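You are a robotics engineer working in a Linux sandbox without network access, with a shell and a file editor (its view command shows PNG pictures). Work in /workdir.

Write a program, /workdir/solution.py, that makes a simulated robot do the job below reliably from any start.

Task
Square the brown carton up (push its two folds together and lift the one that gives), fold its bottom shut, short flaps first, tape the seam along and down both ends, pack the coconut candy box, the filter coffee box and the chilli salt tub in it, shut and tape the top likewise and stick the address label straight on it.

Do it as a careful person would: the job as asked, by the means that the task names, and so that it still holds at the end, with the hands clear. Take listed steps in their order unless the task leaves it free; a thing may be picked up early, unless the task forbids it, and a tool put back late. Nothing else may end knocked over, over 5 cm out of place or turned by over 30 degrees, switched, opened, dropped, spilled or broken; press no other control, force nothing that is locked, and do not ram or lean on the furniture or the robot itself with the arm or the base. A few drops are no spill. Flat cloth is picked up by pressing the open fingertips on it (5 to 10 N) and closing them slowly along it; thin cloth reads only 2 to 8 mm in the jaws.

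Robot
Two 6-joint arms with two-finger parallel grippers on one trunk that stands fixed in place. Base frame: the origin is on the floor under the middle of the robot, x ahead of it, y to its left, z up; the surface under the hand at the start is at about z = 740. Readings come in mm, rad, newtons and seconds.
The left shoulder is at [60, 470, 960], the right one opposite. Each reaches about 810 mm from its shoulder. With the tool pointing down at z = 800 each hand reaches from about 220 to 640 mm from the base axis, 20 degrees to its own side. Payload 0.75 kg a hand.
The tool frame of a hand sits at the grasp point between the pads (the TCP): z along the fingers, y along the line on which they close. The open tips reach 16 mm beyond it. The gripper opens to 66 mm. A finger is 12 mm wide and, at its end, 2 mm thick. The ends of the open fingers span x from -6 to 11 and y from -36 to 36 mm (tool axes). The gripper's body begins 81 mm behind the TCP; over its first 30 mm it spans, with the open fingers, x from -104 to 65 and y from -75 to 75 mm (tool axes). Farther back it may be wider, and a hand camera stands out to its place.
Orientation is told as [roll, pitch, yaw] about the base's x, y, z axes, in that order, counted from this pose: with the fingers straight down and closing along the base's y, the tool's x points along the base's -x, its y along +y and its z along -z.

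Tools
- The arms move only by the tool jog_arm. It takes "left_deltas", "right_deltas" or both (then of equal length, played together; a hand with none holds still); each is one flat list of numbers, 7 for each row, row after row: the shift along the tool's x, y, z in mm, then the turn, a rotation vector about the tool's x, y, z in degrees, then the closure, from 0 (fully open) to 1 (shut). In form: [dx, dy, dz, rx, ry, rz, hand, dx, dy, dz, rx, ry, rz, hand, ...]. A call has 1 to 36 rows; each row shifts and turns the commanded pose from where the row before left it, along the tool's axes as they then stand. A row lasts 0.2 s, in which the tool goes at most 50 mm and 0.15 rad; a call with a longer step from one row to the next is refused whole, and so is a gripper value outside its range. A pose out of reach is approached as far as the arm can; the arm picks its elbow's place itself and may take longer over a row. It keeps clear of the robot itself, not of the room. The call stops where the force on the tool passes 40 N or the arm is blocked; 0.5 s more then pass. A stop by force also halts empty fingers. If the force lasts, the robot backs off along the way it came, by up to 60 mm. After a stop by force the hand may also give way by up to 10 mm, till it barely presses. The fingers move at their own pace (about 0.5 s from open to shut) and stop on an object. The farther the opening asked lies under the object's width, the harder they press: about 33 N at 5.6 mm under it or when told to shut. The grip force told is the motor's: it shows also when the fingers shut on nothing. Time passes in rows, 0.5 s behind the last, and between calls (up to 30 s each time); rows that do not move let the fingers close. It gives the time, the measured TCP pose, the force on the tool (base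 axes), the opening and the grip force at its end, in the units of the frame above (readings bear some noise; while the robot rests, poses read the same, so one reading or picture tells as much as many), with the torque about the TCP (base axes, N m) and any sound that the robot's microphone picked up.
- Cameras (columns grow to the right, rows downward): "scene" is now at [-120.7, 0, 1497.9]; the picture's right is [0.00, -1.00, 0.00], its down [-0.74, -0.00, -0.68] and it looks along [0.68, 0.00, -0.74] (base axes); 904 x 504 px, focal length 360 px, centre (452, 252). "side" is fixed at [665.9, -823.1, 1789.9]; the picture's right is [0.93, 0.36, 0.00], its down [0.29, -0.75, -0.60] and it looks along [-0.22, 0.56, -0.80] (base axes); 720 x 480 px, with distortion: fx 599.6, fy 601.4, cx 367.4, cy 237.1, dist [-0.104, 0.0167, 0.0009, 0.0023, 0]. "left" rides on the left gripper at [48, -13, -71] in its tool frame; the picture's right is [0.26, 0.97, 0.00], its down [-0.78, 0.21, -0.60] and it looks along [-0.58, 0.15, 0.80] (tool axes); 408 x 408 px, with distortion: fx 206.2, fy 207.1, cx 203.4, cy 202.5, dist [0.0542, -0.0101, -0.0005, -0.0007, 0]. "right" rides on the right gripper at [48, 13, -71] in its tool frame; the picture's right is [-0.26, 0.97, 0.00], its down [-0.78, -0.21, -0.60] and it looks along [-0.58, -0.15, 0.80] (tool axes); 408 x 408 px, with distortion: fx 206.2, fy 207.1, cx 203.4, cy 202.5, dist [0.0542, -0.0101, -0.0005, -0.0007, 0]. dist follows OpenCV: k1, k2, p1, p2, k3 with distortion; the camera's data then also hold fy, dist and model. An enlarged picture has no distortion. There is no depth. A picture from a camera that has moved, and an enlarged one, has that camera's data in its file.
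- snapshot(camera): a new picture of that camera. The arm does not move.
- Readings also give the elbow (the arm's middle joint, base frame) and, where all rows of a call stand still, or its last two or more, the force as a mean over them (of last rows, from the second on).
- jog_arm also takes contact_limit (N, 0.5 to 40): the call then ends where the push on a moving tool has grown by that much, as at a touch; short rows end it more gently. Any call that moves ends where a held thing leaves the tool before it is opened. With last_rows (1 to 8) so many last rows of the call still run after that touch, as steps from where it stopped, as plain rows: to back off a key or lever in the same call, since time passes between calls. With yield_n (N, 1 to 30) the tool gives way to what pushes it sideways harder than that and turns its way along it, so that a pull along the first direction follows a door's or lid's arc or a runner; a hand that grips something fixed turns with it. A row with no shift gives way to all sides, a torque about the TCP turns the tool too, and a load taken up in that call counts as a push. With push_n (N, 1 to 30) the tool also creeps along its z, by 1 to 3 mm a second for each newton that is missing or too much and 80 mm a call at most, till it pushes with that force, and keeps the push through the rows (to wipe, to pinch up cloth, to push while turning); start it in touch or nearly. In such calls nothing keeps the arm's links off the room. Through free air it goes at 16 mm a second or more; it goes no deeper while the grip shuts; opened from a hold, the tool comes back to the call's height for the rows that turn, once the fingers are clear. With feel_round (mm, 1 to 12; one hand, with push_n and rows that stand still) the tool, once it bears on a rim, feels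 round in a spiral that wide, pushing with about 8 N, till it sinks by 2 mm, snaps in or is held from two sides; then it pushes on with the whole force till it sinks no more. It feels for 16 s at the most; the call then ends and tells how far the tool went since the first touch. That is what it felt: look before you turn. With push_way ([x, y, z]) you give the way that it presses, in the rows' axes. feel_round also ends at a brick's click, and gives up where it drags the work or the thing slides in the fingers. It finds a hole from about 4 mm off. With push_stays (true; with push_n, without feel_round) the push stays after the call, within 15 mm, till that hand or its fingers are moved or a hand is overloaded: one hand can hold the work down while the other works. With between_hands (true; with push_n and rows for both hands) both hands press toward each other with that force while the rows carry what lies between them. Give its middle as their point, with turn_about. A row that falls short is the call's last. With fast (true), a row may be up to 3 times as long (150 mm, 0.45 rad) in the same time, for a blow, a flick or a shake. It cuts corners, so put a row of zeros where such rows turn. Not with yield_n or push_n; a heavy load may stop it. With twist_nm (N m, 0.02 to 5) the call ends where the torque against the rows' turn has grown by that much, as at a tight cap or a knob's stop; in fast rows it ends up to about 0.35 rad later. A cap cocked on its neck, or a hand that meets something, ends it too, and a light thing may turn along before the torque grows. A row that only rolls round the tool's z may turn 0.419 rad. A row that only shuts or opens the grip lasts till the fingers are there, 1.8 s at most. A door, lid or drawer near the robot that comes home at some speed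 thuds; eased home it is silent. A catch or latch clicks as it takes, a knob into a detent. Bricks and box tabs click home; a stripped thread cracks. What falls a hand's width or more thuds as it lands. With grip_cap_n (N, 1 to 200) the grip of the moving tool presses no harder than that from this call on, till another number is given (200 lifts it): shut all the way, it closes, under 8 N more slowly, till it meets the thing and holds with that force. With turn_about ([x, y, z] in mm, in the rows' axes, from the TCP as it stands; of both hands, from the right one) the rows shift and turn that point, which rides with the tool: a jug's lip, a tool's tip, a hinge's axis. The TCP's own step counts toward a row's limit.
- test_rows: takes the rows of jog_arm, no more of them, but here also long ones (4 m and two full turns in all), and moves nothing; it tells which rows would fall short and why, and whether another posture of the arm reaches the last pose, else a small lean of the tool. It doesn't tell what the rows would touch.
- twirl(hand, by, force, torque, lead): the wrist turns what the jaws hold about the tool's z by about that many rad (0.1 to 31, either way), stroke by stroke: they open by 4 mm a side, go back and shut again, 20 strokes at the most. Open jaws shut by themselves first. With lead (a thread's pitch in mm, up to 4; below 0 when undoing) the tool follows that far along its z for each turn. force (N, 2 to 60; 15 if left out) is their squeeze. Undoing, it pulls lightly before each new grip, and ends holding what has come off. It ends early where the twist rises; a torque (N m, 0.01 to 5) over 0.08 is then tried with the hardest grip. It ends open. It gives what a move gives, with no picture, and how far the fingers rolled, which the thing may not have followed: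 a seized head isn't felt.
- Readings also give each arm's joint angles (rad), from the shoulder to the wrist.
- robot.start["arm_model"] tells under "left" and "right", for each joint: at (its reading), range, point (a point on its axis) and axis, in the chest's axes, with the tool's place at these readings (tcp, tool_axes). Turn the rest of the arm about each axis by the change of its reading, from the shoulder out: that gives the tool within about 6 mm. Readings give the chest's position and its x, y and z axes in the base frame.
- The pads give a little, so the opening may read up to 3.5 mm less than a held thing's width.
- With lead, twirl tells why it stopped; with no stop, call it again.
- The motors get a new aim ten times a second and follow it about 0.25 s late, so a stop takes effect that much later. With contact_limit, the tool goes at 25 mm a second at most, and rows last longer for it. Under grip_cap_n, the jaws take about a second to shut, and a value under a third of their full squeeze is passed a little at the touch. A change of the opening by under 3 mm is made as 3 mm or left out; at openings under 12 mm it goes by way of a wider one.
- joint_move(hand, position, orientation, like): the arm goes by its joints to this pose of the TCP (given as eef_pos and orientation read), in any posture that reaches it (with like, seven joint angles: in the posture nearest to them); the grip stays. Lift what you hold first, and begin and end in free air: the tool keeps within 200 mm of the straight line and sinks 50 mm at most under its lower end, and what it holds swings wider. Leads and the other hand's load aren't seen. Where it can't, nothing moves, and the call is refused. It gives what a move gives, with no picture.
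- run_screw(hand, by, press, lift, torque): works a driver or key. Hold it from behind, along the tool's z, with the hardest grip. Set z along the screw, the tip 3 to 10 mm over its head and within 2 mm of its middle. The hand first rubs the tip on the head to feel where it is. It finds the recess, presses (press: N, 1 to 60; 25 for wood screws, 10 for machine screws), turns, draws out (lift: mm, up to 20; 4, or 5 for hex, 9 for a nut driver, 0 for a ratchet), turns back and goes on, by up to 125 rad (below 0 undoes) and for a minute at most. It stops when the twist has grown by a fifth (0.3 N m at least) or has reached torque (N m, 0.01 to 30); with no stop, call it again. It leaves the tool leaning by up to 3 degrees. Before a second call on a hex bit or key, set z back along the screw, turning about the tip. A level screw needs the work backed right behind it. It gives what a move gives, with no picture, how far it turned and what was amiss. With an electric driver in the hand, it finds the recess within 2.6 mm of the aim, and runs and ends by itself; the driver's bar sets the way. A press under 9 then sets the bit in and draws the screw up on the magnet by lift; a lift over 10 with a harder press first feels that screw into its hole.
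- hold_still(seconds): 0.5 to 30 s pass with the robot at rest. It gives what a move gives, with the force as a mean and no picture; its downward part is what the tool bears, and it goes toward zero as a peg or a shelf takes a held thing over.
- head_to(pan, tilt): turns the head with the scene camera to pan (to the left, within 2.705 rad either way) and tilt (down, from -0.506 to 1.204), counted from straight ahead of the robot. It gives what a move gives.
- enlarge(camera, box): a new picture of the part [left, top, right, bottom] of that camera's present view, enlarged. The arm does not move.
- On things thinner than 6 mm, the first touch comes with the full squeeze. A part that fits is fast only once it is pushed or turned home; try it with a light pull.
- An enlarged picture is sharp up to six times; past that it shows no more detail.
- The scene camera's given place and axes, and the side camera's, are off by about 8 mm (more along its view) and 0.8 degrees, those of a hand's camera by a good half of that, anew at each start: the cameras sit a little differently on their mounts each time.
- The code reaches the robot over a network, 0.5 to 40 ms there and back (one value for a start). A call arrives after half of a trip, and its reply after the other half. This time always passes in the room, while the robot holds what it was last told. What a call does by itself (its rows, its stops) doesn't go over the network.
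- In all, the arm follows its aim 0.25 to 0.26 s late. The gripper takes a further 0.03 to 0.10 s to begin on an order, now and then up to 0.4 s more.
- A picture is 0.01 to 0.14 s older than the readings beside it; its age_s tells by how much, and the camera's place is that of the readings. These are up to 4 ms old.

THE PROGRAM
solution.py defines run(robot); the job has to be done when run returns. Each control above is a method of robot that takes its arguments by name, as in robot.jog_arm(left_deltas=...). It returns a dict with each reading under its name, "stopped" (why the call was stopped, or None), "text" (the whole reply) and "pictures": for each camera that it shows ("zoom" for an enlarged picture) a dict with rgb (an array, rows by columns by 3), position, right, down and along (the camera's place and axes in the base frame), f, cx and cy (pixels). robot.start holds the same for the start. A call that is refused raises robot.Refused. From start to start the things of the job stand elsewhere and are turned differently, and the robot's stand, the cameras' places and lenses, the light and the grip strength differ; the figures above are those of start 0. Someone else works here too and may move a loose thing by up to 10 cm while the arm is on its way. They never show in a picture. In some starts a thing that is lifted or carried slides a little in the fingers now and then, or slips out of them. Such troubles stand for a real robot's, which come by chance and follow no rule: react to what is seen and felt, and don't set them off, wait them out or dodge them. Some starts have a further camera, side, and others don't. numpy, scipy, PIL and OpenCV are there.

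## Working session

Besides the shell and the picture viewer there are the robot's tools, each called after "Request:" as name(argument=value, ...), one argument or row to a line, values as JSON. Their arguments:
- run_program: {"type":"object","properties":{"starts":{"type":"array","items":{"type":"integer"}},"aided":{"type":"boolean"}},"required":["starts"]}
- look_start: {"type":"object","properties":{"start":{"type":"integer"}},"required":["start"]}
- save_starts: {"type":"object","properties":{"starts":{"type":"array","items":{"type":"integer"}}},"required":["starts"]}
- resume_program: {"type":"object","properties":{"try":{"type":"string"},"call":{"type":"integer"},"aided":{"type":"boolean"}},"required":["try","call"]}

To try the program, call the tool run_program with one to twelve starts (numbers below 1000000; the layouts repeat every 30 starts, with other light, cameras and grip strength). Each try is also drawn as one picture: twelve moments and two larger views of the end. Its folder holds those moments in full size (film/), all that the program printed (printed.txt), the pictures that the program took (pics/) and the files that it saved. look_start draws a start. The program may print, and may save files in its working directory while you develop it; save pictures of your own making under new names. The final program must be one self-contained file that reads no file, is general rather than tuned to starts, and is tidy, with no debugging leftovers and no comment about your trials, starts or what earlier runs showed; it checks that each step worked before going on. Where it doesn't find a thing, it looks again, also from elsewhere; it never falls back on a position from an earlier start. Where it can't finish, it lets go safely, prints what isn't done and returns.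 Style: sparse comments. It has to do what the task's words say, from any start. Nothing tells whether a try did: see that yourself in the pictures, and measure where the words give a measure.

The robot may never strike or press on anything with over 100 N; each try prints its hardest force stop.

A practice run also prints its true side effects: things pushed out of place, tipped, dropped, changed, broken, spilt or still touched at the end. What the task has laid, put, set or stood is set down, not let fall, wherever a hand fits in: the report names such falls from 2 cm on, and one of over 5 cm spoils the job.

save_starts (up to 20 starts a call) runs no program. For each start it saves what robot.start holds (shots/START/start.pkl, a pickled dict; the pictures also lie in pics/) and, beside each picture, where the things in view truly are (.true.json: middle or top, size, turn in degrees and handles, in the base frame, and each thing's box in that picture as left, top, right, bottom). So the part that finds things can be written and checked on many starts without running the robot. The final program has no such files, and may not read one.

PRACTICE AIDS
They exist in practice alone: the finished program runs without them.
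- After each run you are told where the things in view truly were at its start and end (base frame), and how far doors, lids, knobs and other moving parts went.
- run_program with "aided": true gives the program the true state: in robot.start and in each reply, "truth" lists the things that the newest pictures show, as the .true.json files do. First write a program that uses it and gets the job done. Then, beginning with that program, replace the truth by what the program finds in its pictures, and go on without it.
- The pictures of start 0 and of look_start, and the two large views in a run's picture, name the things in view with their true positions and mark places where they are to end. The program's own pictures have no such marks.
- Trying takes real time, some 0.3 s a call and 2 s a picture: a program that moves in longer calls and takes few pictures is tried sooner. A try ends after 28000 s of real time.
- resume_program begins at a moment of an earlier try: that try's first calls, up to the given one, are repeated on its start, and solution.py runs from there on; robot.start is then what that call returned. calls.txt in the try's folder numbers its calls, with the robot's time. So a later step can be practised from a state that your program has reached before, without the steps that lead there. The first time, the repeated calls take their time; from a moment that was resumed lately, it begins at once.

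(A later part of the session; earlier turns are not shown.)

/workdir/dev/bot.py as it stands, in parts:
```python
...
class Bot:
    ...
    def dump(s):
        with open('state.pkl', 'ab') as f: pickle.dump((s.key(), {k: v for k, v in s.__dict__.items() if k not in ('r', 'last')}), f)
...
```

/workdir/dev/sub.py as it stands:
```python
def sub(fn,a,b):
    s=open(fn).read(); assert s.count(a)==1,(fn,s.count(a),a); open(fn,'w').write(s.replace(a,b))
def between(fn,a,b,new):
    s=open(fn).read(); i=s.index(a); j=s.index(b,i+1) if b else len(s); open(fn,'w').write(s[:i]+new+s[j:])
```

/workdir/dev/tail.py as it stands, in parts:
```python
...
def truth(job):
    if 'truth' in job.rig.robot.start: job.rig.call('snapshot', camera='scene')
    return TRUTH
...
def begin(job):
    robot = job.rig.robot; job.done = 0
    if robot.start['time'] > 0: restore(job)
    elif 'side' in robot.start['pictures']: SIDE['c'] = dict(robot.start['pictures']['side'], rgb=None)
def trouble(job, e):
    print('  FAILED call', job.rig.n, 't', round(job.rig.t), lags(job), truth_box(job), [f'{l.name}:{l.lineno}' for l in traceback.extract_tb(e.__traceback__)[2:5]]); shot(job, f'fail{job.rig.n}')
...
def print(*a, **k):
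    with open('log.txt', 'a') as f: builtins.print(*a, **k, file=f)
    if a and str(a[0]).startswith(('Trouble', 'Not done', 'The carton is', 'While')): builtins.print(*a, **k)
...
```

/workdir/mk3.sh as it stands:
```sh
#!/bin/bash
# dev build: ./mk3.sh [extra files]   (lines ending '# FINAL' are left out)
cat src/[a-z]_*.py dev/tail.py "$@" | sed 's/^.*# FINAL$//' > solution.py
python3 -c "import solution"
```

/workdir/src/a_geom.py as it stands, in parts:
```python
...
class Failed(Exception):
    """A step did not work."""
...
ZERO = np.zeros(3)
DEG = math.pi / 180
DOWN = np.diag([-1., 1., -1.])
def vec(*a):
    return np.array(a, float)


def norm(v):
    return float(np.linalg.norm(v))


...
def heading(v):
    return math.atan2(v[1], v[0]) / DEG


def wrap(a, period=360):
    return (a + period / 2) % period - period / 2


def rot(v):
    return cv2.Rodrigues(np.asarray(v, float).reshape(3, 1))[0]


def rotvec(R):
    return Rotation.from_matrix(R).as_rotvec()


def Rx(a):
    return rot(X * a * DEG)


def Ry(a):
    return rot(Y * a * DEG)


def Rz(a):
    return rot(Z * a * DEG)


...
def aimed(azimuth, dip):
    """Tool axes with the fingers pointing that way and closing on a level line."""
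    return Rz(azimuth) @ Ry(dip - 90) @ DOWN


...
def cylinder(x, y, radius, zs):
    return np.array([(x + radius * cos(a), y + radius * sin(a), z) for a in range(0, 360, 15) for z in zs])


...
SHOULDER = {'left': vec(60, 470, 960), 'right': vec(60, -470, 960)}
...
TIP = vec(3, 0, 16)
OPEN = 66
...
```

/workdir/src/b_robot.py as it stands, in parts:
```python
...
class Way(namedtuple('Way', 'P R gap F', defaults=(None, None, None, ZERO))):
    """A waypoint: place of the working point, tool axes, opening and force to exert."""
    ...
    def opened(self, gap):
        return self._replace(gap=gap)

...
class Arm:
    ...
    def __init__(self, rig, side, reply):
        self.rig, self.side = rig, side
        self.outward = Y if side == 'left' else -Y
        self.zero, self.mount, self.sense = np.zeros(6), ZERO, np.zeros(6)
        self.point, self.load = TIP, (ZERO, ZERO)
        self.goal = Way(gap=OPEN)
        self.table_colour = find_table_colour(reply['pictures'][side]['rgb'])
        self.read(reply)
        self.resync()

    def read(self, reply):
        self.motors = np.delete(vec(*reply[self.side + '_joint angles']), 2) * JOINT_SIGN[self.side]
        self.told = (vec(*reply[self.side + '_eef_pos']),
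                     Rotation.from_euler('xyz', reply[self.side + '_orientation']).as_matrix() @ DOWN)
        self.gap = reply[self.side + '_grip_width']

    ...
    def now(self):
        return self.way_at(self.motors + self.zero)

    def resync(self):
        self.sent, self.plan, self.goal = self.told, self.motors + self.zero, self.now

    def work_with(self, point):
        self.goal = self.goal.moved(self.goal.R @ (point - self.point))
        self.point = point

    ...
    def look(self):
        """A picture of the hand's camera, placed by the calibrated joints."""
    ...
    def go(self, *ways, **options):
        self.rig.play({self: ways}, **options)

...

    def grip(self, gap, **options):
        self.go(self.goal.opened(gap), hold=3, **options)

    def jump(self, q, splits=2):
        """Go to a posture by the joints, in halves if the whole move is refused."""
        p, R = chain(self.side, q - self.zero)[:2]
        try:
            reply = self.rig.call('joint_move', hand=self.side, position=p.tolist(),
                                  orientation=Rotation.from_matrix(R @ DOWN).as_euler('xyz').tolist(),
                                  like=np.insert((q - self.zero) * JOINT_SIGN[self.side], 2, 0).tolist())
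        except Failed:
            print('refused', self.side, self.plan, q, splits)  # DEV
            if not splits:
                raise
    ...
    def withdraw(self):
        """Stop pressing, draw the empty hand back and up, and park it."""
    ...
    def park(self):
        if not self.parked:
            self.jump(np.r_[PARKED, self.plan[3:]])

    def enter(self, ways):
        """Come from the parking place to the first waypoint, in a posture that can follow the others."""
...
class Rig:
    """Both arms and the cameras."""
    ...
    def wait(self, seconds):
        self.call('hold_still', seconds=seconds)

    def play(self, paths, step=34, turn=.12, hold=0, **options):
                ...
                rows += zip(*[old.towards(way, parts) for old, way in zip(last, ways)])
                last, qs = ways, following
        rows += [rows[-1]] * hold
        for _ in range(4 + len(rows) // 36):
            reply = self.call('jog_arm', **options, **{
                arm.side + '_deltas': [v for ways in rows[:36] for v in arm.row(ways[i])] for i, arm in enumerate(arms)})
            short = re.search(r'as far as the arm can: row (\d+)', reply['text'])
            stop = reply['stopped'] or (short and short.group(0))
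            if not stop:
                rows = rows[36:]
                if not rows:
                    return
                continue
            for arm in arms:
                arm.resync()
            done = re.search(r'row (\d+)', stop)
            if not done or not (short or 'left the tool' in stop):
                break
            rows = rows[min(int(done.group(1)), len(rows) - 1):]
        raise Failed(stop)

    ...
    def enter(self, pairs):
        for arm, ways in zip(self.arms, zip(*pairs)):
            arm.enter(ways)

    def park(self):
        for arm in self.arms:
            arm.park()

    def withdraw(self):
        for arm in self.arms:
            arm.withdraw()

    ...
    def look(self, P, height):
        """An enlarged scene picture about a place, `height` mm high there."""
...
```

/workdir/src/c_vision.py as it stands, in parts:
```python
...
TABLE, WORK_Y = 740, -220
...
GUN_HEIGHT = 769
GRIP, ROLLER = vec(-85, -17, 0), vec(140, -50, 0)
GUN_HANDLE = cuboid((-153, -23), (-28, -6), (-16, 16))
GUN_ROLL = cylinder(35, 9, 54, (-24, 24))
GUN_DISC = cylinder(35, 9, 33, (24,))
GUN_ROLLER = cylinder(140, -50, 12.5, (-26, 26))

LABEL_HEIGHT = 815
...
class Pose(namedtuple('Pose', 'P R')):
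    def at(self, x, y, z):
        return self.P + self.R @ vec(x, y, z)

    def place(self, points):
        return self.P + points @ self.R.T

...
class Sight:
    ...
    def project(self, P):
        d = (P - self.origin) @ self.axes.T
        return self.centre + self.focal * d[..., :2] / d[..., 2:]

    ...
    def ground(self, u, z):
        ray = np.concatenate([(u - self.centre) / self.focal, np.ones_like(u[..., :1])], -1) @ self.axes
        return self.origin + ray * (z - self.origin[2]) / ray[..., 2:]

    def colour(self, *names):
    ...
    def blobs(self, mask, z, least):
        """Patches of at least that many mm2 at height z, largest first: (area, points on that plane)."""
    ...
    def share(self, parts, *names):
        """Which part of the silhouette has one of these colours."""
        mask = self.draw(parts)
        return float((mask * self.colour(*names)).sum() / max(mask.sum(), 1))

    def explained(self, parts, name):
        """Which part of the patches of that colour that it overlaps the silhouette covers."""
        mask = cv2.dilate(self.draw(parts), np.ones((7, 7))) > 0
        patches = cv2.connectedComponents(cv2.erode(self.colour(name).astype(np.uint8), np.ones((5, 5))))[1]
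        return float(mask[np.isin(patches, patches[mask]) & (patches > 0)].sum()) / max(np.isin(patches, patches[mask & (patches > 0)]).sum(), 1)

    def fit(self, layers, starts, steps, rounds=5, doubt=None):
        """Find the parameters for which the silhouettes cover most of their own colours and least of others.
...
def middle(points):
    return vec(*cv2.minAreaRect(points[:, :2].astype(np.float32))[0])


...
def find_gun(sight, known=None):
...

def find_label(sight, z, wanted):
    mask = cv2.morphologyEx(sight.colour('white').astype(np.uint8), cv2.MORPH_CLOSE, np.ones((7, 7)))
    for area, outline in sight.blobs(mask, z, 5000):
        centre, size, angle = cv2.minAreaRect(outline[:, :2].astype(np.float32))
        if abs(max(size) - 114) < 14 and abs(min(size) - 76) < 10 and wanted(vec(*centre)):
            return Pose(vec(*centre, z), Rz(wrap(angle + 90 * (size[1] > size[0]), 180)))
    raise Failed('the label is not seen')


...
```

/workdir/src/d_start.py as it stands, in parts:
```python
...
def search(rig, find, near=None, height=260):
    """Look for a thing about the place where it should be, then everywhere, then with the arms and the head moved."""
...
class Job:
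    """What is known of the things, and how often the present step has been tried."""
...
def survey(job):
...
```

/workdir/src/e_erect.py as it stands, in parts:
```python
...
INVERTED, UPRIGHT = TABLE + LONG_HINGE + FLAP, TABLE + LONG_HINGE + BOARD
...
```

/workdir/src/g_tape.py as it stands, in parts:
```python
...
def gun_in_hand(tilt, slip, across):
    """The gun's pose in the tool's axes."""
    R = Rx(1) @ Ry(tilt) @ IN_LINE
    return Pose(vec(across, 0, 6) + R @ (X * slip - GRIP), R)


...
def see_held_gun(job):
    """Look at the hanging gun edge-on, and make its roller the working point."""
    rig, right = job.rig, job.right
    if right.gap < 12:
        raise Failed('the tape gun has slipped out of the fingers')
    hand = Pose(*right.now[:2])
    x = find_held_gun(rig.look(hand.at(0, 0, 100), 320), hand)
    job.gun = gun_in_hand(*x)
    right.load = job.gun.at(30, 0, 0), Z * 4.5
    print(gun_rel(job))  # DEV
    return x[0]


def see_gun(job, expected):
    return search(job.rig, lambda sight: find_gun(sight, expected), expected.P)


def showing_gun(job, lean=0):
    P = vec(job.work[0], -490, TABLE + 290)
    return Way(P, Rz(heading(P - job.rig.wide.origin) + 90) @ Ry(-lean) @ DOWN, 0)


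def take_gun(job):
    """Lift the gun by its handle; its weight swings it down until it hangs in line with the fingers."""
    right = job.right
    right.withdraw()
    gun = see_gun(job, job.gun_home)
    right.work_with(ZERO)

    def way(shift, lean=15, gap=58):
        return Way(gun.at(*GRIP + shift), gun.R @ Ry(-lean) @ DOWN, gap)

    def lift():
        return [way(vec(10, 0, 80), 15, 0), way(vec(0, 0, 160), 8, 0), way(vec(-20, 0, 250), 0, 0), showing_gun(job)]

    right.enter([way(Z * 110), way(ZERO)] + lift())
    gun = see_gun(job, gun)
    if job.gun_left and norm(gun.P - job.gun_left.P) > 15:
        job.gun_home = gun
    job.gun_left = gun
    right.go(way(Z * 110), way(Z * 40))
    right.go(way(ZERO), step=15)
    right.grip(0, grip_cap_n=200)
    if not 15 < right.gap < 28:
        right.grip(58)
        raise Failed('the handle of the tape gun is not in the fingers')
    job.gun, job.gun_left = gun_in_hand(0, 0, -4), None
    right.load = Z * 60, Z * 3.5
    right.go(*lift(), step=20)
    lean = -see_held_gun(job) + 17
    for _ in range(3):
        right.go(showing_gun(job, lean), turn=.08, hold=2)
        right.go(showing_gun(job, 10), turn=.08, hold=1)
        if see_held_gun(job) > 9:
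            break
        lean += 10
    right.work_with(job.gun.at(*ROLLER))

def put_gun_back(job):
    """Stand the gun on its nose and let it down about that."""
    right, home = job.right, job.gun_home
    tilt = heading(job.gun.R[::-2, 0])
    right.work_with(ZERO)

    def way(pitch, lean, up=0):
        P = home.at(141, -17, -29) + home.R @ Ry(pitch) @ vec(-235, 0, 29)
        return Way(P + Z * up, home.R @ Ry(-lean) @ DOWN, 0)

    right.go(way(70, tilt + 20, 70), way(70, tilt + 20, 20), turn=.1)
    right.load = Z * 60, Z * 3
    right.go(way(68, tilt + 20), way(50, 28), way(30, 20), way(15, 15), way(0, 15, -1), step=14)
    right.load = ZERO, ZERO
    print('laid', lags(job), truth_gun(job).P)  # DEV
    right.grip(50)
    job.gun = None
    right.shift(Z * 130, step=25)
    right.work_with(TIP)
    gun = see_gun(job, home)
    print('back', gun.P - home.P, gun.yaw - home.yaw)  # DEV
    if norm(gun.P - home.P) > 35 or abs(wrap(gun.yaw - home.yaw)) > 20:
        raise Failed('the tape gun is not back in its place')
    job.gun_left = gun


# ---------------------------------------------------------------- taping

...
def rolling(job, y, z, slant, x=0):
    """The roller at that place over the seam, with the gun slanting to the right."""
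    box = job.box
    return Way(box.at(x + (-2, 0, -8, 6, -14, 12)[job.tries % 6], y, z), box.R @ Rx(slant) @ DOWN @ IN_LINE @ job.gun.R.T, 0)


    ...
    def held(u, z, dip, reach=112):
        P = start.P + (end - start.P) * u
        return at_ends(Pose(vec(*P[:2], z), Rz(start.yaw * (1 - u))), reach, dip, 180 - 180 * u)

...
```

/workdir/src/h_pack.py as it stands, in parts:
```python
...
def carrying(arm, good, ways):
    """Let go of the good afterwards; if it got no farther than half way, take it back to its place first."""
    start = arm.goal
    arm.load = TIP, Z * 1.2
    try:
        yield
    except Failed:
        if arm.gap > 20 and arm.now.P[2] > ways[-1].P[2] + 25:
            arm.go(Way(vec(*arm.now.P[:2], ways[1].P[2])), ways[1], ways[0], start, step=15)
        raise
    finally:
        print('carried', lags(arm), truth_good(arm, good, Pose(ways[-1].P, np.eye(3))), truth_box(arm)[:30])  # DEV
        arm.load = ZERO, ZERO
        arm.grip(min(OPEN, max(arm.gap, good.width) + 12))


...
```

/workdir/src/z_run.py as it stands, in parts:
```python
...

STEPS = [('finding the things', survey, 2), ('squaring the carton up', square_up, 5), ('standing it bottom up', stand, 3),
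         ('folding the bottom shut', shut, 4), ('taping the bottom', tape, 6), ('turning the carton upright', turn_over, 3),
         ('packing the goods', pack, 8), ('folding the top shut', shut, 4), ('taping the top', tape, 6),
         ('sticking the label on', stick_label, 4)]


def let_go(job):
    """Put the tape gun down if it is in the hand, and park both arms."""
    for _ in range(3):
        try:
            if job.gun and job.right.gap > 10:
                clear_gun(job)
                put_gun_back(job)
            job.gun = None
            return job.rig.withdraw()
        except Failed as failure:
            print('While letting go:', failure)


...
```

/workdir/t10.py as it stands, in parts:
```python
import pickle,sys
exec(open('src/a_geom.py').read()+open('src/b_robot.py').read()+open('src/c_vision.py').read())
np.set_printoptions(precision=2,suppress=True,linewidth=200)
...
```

View /tmp/m.png

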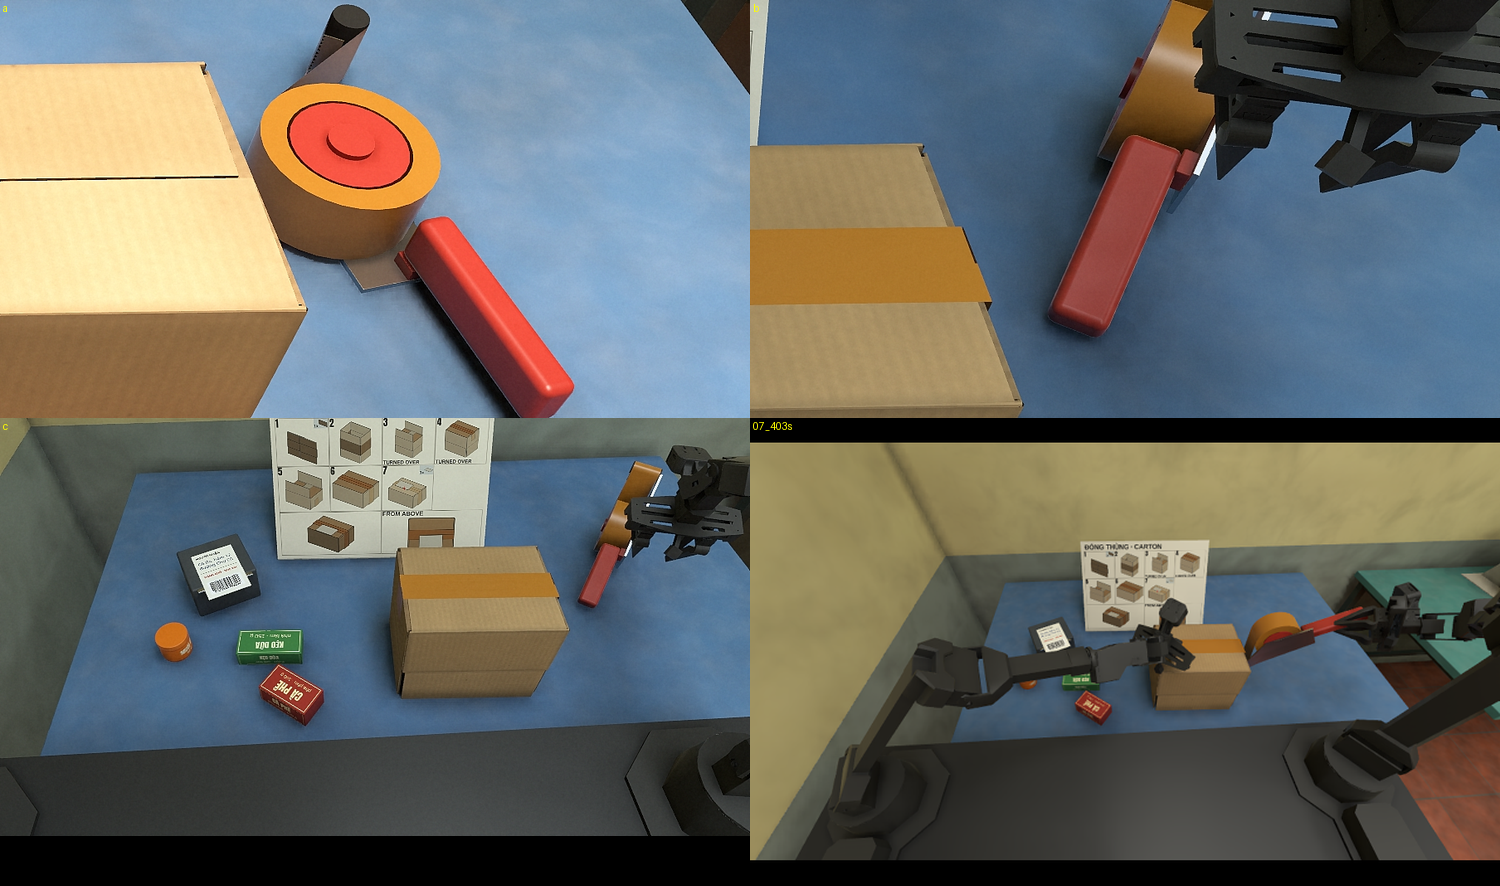

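```bash
cd /workdir && python3 - <<'E'
exec(open('dev/sub.py').read())
f='src/b_robot.py'
sub(f,"        self.goal = Way(gap=OPEN)\n","        self.goal, self.held = Way(gap=OPEN), None\n")
sub(f,'''    def grip(self, gap, **options):
        self.go(self.goal.opened(gap), hold=3, **options)
''','''    def grip(self, gap, **options):
        self.held = None
        self.go(self.goal.opened(gap), hold=3, **options)

    def mind(self, name):
        """From now on, notice if the fingers close further."""
        self.held = name, self.gap - 8

    def check_hold(self):
        if self.held and self.gap < self.held[1]:
            (name, _), self.held = self.held, None
            raise Failed(f'the {name} has slipped out of the fingers')
''')
between(f,"            if not stop:\n                rows = rows[36:]","        raise Failed(stop)",'''            lost = stop and 'left the tool' in stop
            if lost and any(arm.held for arm in arms):
                self.wait(1)
            for arm in arms * bool(stop):
                arm.resync()
            for arm in arms:
                arm.check_hold()
            done = stop and re.search(r'row (\\d+)', stop)
            if stop and not (done and (short or lost)):
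                break
            rows = rows[min(int(done.group(1)), len(rows) - 1) if stop else 36:]
            if not rows:
                return
''')
f='src/c_vision.py'
sub(f,"GUN_ROLLER = cylinder(140, -50, 12.5, (-26, 26))\n","GUN_RESTS = (np.eye(3), GUN_HEIGHT), (Rx(180), 766), (Ry(-21) @ Rx(-90), 789), (Ry(7) @ Rx(90), 786)\n")
sub(f,"def find_label(sight, z, wanted):",'''def find_fallen_gun(sight):
    """The gun on its plate, upside down or on either edge."""
    grip = GUN_HANDLE.mean(0)

    def fitted(rest, height, outline):
        def pose(x, y, yaw):
            R = Rz(yaw) @ rest
            return Pose(vec(x, y, height) - R @ grip * vec(1, 1, 0), R)

        def disc(*x):
            gun = pose(*x)
            return [gun.place(GUN_DISC * vec(1, 1, np.sign((sight.origin - gun.P) @ gun.R[:, 2])))]

        def part(points):
            return lambda *x: [pose(*x).place(points)]

        points = sight.ground(sight.project(outline), height + (rest @ grip)[2])
        yaw = heading(np.linalg.svd(points - points.mean(0), full_matrices=False)[2][0])
        layers = [(part(GUN_HANDLE), ['red'], ['table']), (part(GUN_ROLL), ['card', 'red'], ['table']), (disc, ['red'], ['card'])]
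        x, quality = sight.fit(layers, [(*middle(points), yaw + turn) for turn in (0, 180)], (6, 6, 4))
        gun = pose(*x)
        seen = sight.share(part(GUN_HANDLE)(*x), 'red') > .4 and sight.share(part(GUN_ROLL)(*x), 'card') > .2
        return seen * quality * sight.explained([gun.place(GUN_HANDLE), gun.place(GUN_ROLL)], 'red'), gun

    options = [fitted(*rest, outline) for area, outline in sight.blobs(sight.colour('red'), GUN_HEIGHT, 2000) if area < 9000
               for rest in GUN_RESTS]
    print('fallen', vec(*[o[0] for o in options]).round(2))  # DEV
    quality, gun = max(options, key=lambda o: o[0], default=(0, None))
    if quality < .6:
        raise Failed('the tape gun is not seen')
    return gun


def find_label(sight, z, wanted):''')
f='src/g_tape.py'
sub(f,'''    if right.gap < 12:
        raise Failed('the tape gun has slipped out of the fingers')
''','')
between(f,"def see_gun(job, expected):","    lean = -see_held_gun(job) + 17",'''def see_gun(job, expected):
    if job.gun_left:
        return search(job.rig, lambda sight: find_gun(sight, expected), expected.P)
    return search(job.rig, find_fallen_gun, expected.P, 460)


def showing_gun(job, lean=0):
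    P = vec(job.work[0], -490, TABLE + 290)
    return Way(P, Rz(heading(P - job.rig.wide.origin) + 90) @ Ry(-lean) @ DOWN, 0)


def tip_gun_over(job, gun):
    """Push the gun off its edge, towards its plate."""
    right, top = job.right, gun.at(35, 9, 24) + Z * 30
    R = aimed(heading(top - SHOULDER['right']), 80)
    path = [Way(top - gun.R[:, 2] * by + Z * up, R, 0) for by, up in ((-35, 100), (-35, 0), (60, 8), (60, 100))]
    right.enter(path)
    right.go(*path[1:], step=14)
    right.park()


def take_gun(job):
    """Lift the gun by its handle; its weight swings it down until it hangs in line with the fingers."""
    right = job.right
    right.withdraw()
    gun = see_gun(job, job.gun_home)
    if abs(gun.R[2, 2]) < .5:
        tip_gun_over(job, gun)
        gun = see_gun(job, gun)
    right.work_with(ZERO)

    def way(ahead, up, lean=15, gap=58, twist=1.):
        """An upturned gun is taken with the hand turned round."""
        yaw, upturned, P = heading(gun.R[:, 0]), gun.R[2, 2] < 0, gun.at(*GRIP)
        outward = heading(P - SHOULDER['right'])
        turn = np.clip(wrap(yaw + 180 * upturned - outward), -168, 168)
        return Way(P + Rz(yaw) @ vec(ahead, 0, up), Rz(outward + turn * twist) @ Ry(lean if upturned else -lean) @ DOWN, gap)

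    def lift():
        ways = [way(10, 80, 15, 0), way(0, 160, 8, 0), way(-20, 250, 0, 0)]
        return ways + [way(-20, 260, 0, 0, .5)] * bool(gun.R[2, 2] < 0 or abs(gun.yaw) > 80) + [showing_gun(job)]

    right.enter([way(0, 110), way(0, 0)] + lift())
    if job.gun_left:
        gun = see_gun(job, gun)
        if norm(gun.P - job.gun_left.P) > 15:
            job.gun_home = gun
        job.gun_left = gun
    right.go(way(0, 110), way(0, 40))
    right.go(way(0, 0), step=15)
    right.grip(0, grip_cap_n=200)
    if not 15 < right.gap < 28:
        right.grip(58)
        raise Failed('the handle of the tape gun is not in the fingers')
    job.gun, job.gun_left = gun_in_hand(0, 0, -4), None
    right.mind('tape gun')
    right.load = Z * 60, Z * 3.5
    right.go(*lift(), step=20)
''')
between(f,"    gun = see_gun(job, home)\n","# ---------------------------------------------------------------- taping",'''    gun = search(job.rig, lambda sight: find_gun(sight, home), home.P)
    print('back', gun.P - home.P, gun.yaw - home.yaw)  # DEV
    if norm(gun.P - home.P) > 35 or abs(wrap(gun.yaw - home.yaw)) > 20:
        raise Failed('the tape gun is not back in its place')
    job.gun_left = gun


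def return_gun(job):
    """Fetch the gun if it has fallen, or was not seen back in its place."""
    if not job.gun_left:
        take_gun(job)
        put_gun_back(job)


''')
sub('src/h_pack.py',"    arm.load = TIP, Z * 1.2\n","    arm.load = TIP, Z * 1.2\n    arm.mind(good.name)\n")
sub('src/h_pack.py',"if arm.gap > 20 and arm.now.P[2]","if arm.held and arm.now.P[2]")
f='src/z_run.py'
between(f,"STEPS = ","def let_go",'''STEPS = [('finding the things', survey, 2), ('squaring the carton up', square_up, 5), ('standing it bottom up', stand, 3),
         ('folding the bottom shut', shut, 4), ('taping the bottom', tape, 6), ('putting the tape gun down', return_gun, 4),
         ('turning the carton upright', turn_over, 3), ('packing the goods', pack, 8), ('folding the top shut', shut, 4),
         ('taping the top', tape, 6), ('sticking the label on', stick_label, 4), ('putting the tape gun back', return_gun, 4)]


''')
sub(f,"if job.gun and job.right.gap > 10:","if job.gun and job.right.held:")
E
sed -n '/def play/,/raise Failed(stop)/p' src/b_robot.py | tail -22
cat > dev/drop.py <<'E'


def true_rest(job):
    g = truth(job).get('red tape gun')
    if not g: return None
    C, H = vec(*g['centre']), vec(*g['handles'][0]); best = []
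    for R0, _ in GUN_RESTS:
        R1 = Rz(g['yaw']) @ R0
        def res(w):
            R = rot(w) @ R1
            return np.r_[(R @ vec(-93.2, -17, 0) - (H - C)) / .5, (math.acos(np.clip(R[2, 2], -1, 1)) / DEG - g['tilt']) / .4, wrap(heading(R[:, 0]) - g['yaw']) / .4, w / .3]
        s = least_squares(res, np.ones(3) * .01); best.append((s.cost, rot(s.x) @ R1))
    return Pose(C, min(best, key=lambda o: o[0])[1])
_see_gun = see_gun
def see_gun(job, expected):
    if job.gun_left: return _see_gun(job, expected)
    try: gun = _see_gun(job, expected)
    except Failed: gun = None
    T = true_rest(job); n = job.rig.n
    s = job.rig.look(T.P, 460); pickle.dump((s.picture, job.rig.camera_error, job.rig.table_colour, T.P, T.R), open(f'fallen{n}.pkl', 'wb'))
    print('TRUE', n, T.P, 'yaw', round(heading(T.R[:, 0])), 'up', T.R[2].round(2), 'seen', gun and ((gun.at(*GRIP) - T.at(*GRIP)).round(), round(norm(rotvec(gun.R @ T.R.T)) / DEG)))
    return gun if gun and norm(gun.P - T.P) < 20 and norm(rotvec(gun.R @ T.R.T)) < .5 else T
def run(robot):
    job = Job(Rig(robot)); begin(job); survey(job)
    job.box = Pose(vec(*job.work[:2], UPRIGHT), np.eye(3))
    rng = np.random.default_rng(int(job.gun_home.P[0] * 100))
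    for k in range(DROPS):
        try:
            take_gun(job)
            right = job.right
            if k % 2: right.go(rolling(job, -240, rng.uniform(40, 110), rng.uniform(20, 45), 40), turn=.1)
            else: right.go(Way(right.goal.P + vec(rng.uniform(0, 80), 0, rng.uniform(0, 70)), Rz(rng.uniform(-40, 10)) @ right.goal.R))
            print('DROP', k, right.now.P.round())
            right.grip(50); job.gun = None; job.rig.wait(2)
            right.withdraw()
            if k % 3 == 2:
                for _ in range(2):
                    try: return_gun(job)
                    except Failed as e: print('Trouble', e); trouble(job, e); let_go(job)
        except Failed as e:
            print('Trouble', e); trouble(job, e); let_go(job)
DROPS = 9
E
./mk3.sh dev/drop.py
```

```text
                rows += zip(*[old.towards(way, parts) for old, way in zip(last, ways)])
                last, qs = ways, following
        rows += [rows[-1]] * hold
        for _ in range(4 + len(rows) // 36):
            reply = self.call('jog_arm', **options, **{
                arm.side + '_deltas': [v for ways in rows[:36] for v in arm.row(ways[i])] for i, arm in enumerate(arms)})
            short = re.search(r'as far as the arm can: row (\d+)', reply['text'])
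            stop = reply['stopped'] or (short and short.group(0))
            lost = stop and 'left the tool' in stop
            if lost and any(arm.held for arm in arms):
                self.wait(1)
            for arm in arms * bool(stop):
                arm.resync()
            for arm in arms:
                arm.check_hold()
            done = stop and re.search(r'row (\d+)', stop)
            if stop and not (done and (short or lost)):
                break
            rows = rows[min(int(done.group(1)), len(rows) - 1) if stop else 36:]
            if not rows:
                return
        raise Failed(stop)
```

Request:
run_program(
  starts=[60,65,72],
  aided=true,
)

```text
start 60: the program ran to its end; ended at 167 s after 183 calls; force stops 0; side effects: none; picture: runs/091_start60/film.png
truly, at the start (base frame, mm): brown carton middle [382.0, -109.0, 742.0], turned -57.0 degrees; coconut candy box middle [323.0, 93.0, 757.0], turned 1.0 degrees; brown carton inside top [345.0, -133.0, 823.0], turned -57.0 degrees; filter coffee box middle [441.0, 300.0, 760.0], turned -16.0 degrees; chilli salt tub middle [332.0, 209.0, 763.0], turned -111.0 degrees; address label middle [472.0, 144.0, 815.0], turned -115.0 degrees; label feeder middle [496.0, 133.0, 777.0], turned -115.0 degrees; brown carton left wall middle [366.0, -84.0, 748.0], turned to 2.0 degrees (shut 90.0, open 0.0); brown carton left bottom flap middle [292.0, -131.0, 748.0], turned to 0.0 degrees (shut 90.0, open 0.0); brown carton front bottom flap middle [305.0, -158.0, 742.0], turned to 0.0 degrees (shut 90.0, open 0.0); brown carton left top flap middle [440.0, -37.0, 748.0], turned to 0.0 degrees (shut 90.0, open 0.0); brown carton front top flap middle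 [459.0, -60.0, 742.0], turned to 0.0 degrees (shut 90.0, open 0.0); brown carton back wall middle [468.0, -244.0, 751.0], turned to 178.0 degrees (shut 90.0, open 0.0); brown carton back bottom flap middle [391.0, -293.0, 751.0], turned to 0.0 degrees (shut 90.0, open 0.0); brown carton back top flap middle [545.0, -195.0, 751.0], turned to 0.0 degrees (shut 90.0, open 0.0); brown carton right bottom flap middle [411.0, -316.0, 745.0], turned to -0.0 degrees (shut 90.0, open 0.0)
truly, at the end (base frame, mm): brown carton middle [384.0, -84.0, 742.0], turned -62.0 degrees; coconut candy box middle [323.0, 93.0, 757.0], turned 1.0 degrees; brown carton inside top [344.0, -105.0, 823.0], turned -62.0 degrees; filter coffee box middle [441.0, 300.0, 760.0], turned -16.0 degrees; chilli salt tub middle [332.0, 209.0, 763.0], turned -111.0 degrees; address label middle [472.0, 144.0, 815.0], turned -115.0 degrees
truly, parts that move: brown carton left wall turns from 90 (shut) to 0 (open) degrees: 2 at the start, 2 to 2 on the way, 2 at the end; brown carton left bottom flap turns from 90 (shut) to 0 (open) degrees: 0 at the start, 0 to 0.3 on the way, 0.3 at the end; brown carton front bottom flap turns from 90 (shut) to 0 (open) degrees: 0 at the start, 0 to 0.1 on the way, 0.1 at the end; brown carton left top flap turns from 90 (shut) to 0 (open) degrees: 0 at the start, 0 to 0.1 on the way, 0.1 at the end; brown carton front top flap turns from 90 (shut) to 0 (open) degrees: 0 at the start, 0 to 0.1 on the way, 0 at the end; brown carton back wall turns from 90 (shut) to 0 (open) degrees: 178 at the start, 178 to 178 on the way, 178 at the end; brown carton back bottom flap turns from 90 (shut) to 0 (open) degrees: 0 at the start, 0 to 0.4 on the way, 0.4 at the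 end; brown carton back top flap turns from 90 (shut) to 0 (open) degrees: 0 at the start, -0.1 to 0 on the way, -0.1 at the end
Trouble the tape gun has slipped out of the fingers
Trouble the right arm has no way through [[664.0, -452.0, 876.0], [664.0, -452.0, 766.0], [658.0, -461.0, 846.0], [664.0, -452.0, 926.0], [675.0, -436.0, 1016.0], [675.0, -436.0, 1026.0], [365.0, -490.0, 1030.0]]
Trouble the right arm has no way through [[666.0, -453.0, 876.0], [666.0, -453.0, 766.0], [661.0, -461.0, 846.0], [666.0, -453.0, 926.0], [678.0, -437.0, 1016.0], [678.0, -437.0, 1026.0], [365.0, -490.0, 1030.0]]
Trouble the right arm has no way through [[666.0, -453.0, 876.0], [666.0, -453.0, 766.0], [661.0, -461.0, 846.0], [666.0, -453.0, 926.0], [678.0, -437.0, 1016.0], [678.0, -437.0, 1026.0], [365.0, -490.0, 1030.0]]
Trouble the right arm has no way through [[666.0, -453.0, 876.0], [666.0, -453.0, 766.0], [660.0, -461.0, 846.0], [666.0, -453.0, 926.0], [678.0, -437.0, 1016.0], [678.0, -437.0, 1026.0], [365.0, -490.0, 1030.0]]
Trouble the right arm has no way through [[666.0, -453.0, 876.0], [666.0, -453.0, 766.0], [661.0, -461.0, 846.0], [666.0, -453.0, 926.0], [678.0, -437.0, 1016.0], [678.0, -437.0, 1026.0], [365.0, -490.0, 1030.0]]
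Trouble the right arm has no way through [[666.0, -453.0, 876.0], [666.0, -453.0, 766.0], [661.0, -462.0, 846.0], [666.0, -453.0, 926.0], [678.0, -437.0, 1016.0], [678.0, -437.0, 1026.0], [365.0, -490.0, 1030.0]]
Trouble the right arm has no way through [[665.0, -453.0, 876.0], [665.0, -453.0, 766.0], [659.0, -461.0, 846.0], [665.0, -453.0, 926.0], [676.0, -436.0, 1016.0], [676.0, -436.0, 1026.0], [365.0, -490.0, 1030.0]]
Trouble the right arm has no way through [[666.0, -453.0, 876.0], [666.0, -453.0, 766.0], [661.0, -461.0, 846.0], [666.0, -453.0, 926.0], [678.0, -437.0, 1016.0], [678.0, -437.0, 1026.0], [365.0, -490.0, 1030.0]]

start 65: the program ran to its end; ended at 203 s after 213 calls; force stops 0; side effects: none; picture: runs/091_start65/film.png
truly, at the start (base frame, mm): brown carton middle [465.0, -87.0, 742.0], turned -93.0 degrees; coconut candy box middle [389.0, 105.0, 757.0], turned 87.0 degrees; brown carton inside top [421.0, -85.0, 823.0], turned -93.0 degrees; filter coffee box middle [293.0, 67.0, 760.0], turned 53.0 degrees; chilli salt tub middle [404.0, 270.0, 763.0], turned -19.0 degrees; address label middle [520.0, 194.0, 815.0], turned -67.0 degrees; label feeder middle [544.0, 204.0, 777.0], turned -67.0 degrees; brown carton front bottom flap middle [374.0, -82.0, 742.0], turned to 0.0 degrees (shut 90.0, open 0.0); brown carton left bottom flap middle [380.0, -52.0, 748.0], turned to 0.0 degrees (shut 90.0, open 0.0); brown carton back bottom flap middle [366.0, -242.0, 751.0], turned to 0.0 degrees (shut 90.0, open 0.0); brown carton right bottom flap middle [368.0, -272.0, 745.0], turned to -0.0 degrees (shut 90.0, open 0.0); brown carton left wall middle [467.0, -57.0, 748.0], turned to 2.0 degrees (shut 90.0, open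 0.0); brown carton back wall middle [457.0, -247.0, 751.0], turned to 178.0 degrees (shut 90.0, open 0.0); brown carton right wall middle [455.0, -277.0, 745.0], turned to 2.0 degrees (shut 90.0, open 0.0); brown carton left top flap middle [554.0, -62.0, 748.0], turned to 0.0 degrees (shut 90.0, open 0.0); brown carton front top flap middle [557.0, -92.0, 742.0], turned to 0.0 degrees (shut 90.0, open 0.0)
truly, at the end (base frame, mm): brown carton middle [468.0, -77.0, 742.0], turned -96.0 degrees; coconut candy box middle [389.0, 105.0, 757.0], turned 87.0 degrees; brown carton inside top [424.0, -72.0, 823.0], turned -96.0 degrees; filter coffee box middle [293.0, 67.0, 760.0], turned 53.0 degrees; chilli salt tub middle [404.0, 270.0, 763.0], turned -19.0 degrees; address label middle [520.0, 194.0, 815.0], turned -67.0 degrees
truly, parts that move: brown carton front bottom flap turns from 90 (shut) to 0 (open) degrees: 0 at the start, 0 to 0 on the way, 0 at the end; brown carton left bottom flap turns from 90 (shut) to 0 (open) degrees: 0 at the start, 0 to 0 on the way, 0 at the end; brown carton back bottom flap turns from 90 (shut) to 0 (open) degrees: 0 at the start, 0 to 0.4 on the way, 0.4 at the end; brown carton right bottom flap turns from 90 (shut) to 0 (open) degrees: -0 at the start, -0 to -0 on the way, 0 at the end; brown carton left wall turns from 90 (shut) to 0 (open) degrees: 2 at the start, 2 to 2 on the way, 2 at the end; brown carton back wall turns from 90 (shut) to 0 (open) degrees: 178 at the start, 178 to 178 on the way, 178 at the end; brown carton right wall turns from 90 (shut) to 0 (open) degrees: 2 at the start, 2 to 2 on the way, 2 at the end; brown carton left top flap turns from 90 (shut) to 0 (open) degrees: 0 at the start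, 0 to 0 on the way, 0 at the end
Trouble the right arm has no way through [[403.0, -517.0, 1174.0], [403.0, -517.0, 1064.0], [402.0, -507.0, 1144.0], [403.0, -517.0, 1224.0], [404.0, -537.0, 1314.0], [404.0, -537.0, 1324.0], [365.0, -490.0, 1030.0]]
Trouble the right arm has no way through [[403.0, -517.0, 1174.0], [403.0, -517.0, 1064.0], [402.0, -507.0, 1144.0], [403.0, -517.0, 1224.0], [404.0, -537.0, 1314.0], [404.0, -537.0, 1324.0], [365.0, -490.0, 1030.0]]
Trouble the right arm has no way through [[403.0, -517.0, 1174.0], [403.0, -517.0, 1064.0], [402.0, -507.0, 1144.0], [403.0, -517.0, 1224.0], [404.0, -537.0, 1314.0], [404.0, -537.0, 1324.0], [365.0, -490.0, 1030.0]]
Trouble the right arm has no way through [[403.0, -517.0, 1174.0], [403.0, -517.0, 1064.0], [402.0, -507.0, 1144.0], [403.0, -517.0, 1224.0], [404.0, -537.0, 1314.0], [404.0, -537.0, 1324.0], [365.0, -490.0, 1030.0]]
Trouble the right arm has no way through [[403.0, -517.0, 1174.0], [403.0, -517.0, 1064.0], [402.0, -507.0, 1144.0], [403.0, -517.0, 1224.0], [404.0, -537.0, 1314.0], [404.0, -537.0, 1324.0], [365.0, -490.0, 1030.0]]
Trouble the right arm has no way through [[403.0, -517.0, 1174.0], [403.0, -517.0, 1064.0], [402.0, -507.0, 1144.0], [403.0, -517.0, 1224.0], [404.0, -537.0, 1314.0], [404.0, -537.0, 1324.0], [365.0, -490.0, 1030.0]]
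Trouble the right arm has no way through [[403.0, -517.0, 1174.0], [403.0, -517.0, 1064.0], [402.0, -507.0, 1144.0], [403.0, -517.0, 1224.0], [404.0, -537.0, 1314.0], [404.0, -537.0, 1324.0], [365.0, -490.0, 1030.0]]

start 72: the program ran to its end; ended at 310 s after 254 calls; force stops 0; side effects: parcel gun is still touched; picture: runs/091_start72/film.png
truly, at the start (base frame, mm): brown carton middle [400.0, -120.0, 742.0], turned -90.0 degrees; coconut candy box middle [320.0, 60.0, 757.0], turned 0.0 degrees; brown carton inside top [355.0, -120.0, 823.0], turned -90.0 degrees; filter coffee box middle [437.0, 260.0, 760.0], turned 0.0 degrees; chilli salt tub middle [282.0, 302.0, 763.0], turned 103.0 degrees; address label middle [505.0, 160.0, 815.0], turned -90.0 degrees; brown carton left bottom flap middle [313.0, -90.0, 748.0], turned to 0.0 degrees (shut 90.0, open 0.0); brown carton front bottom flap middle [309.0, -120.0, 742.0], turned to 0.0 degrees (shut 90.0, open 0.0); brown carton left wall middle [400.0, -90.0, 748.0], turned to 2.0 degrees (shut 90.0, open 0.0); label feeder middle [531.0, 160.0, 777.0], turned -90.0 degrees; brown carton back bottom flap middle [309.0, -280.0, 751.0], turned to 0.0 degrees (shut 90.0, open 0.0); brown carton left top flap middle [487.0, -90.0, 748.0], turned to 0.0 degrees (shut 90.0, open 0.0); brown carton back wall middle [400.0, -280.0, 751.0], turned to 178.0 degrees (shut 90.0, open 0.0); brown carton front top flap middle [491.0, -120.0, 742.0], turned to 0.0 degrees (shut 90.0, open 0.0); brown carton back top flap middle [491.0, -280.0, 751.0], turned to 0.0 degrees (shut 90.0, open 0.0)
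truly, at the end (base frame, mm): brown carton middle [410.0, -106.0, 742.0], turned -94.0 degrees; coconut candy box middle [320.0, 60.0, 757.0], turned 0.0 degrees; brown carton inside top [365.0, -103.0, 823.0], turned -94.0 degrees; filter coffee box middle [437.0, 260.0, 760.0], turned 0.0 degrees; chilli salt tub middle [282.0, 302.0, 763.0], turned 103.0 degrees; address label middle [505.0, 160.0, 815.0], turned -90.0 degrees; red tape gun middle [251.0, -457.0, 788.0], turned -58.0 degrees
truly, parts that move: brown carton left bottom flap turns from 90 (shut) to 0 (open) degrees: 0 at the start, 0 to 0.4 on the way, 0.1 at the end; brown carton front bottom flap turns from 90 (shut) to 0 (open) degrees: 0 at the start, -0.1 to 0.1 on the way, 0.1 at the end; brown carton left wall turns from 90 (shut) to 0 (open) degrees: 2 at the start, 2 to 2 on the way, 2 at the end; brown carton back bottom flap turns from 90 (shut) to 0 (open) degrees: 0 at the start, 0 to 0.4 on the way, 0.4 at the end; brown carton left top flap turns from 90 (shut) to 0 (open) degrees: 0 at the start, -0.2 to 0.1 on the way, -0.2 at the end; brown carton back wall turns from 90 (shut) to 0 (open) degrees: 178 at the start, 178 to 178 on the way, 178 at the end; brown carton front top flap turns from 90 (shut) to 0 (open) degrees: 0 at the start, 0 to 0.3 on the way, 0.3 at the end; brown carton back top flap turns from 90 (shut) to 0 (open) degrees: 0 at the start, -1.1 to 0.4 on the way, -0.9 at the end
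Trouble joint_move was refused: it found no way there; nothing moved
Trouble as far as the arm can: row 1
Trouble joint_move was refused: it found no way there; nothing moved
Trouble joint_move was refused: it found no way there; nothing moved
Trouble joint_move was refused: it found no way there; nothing moved
```

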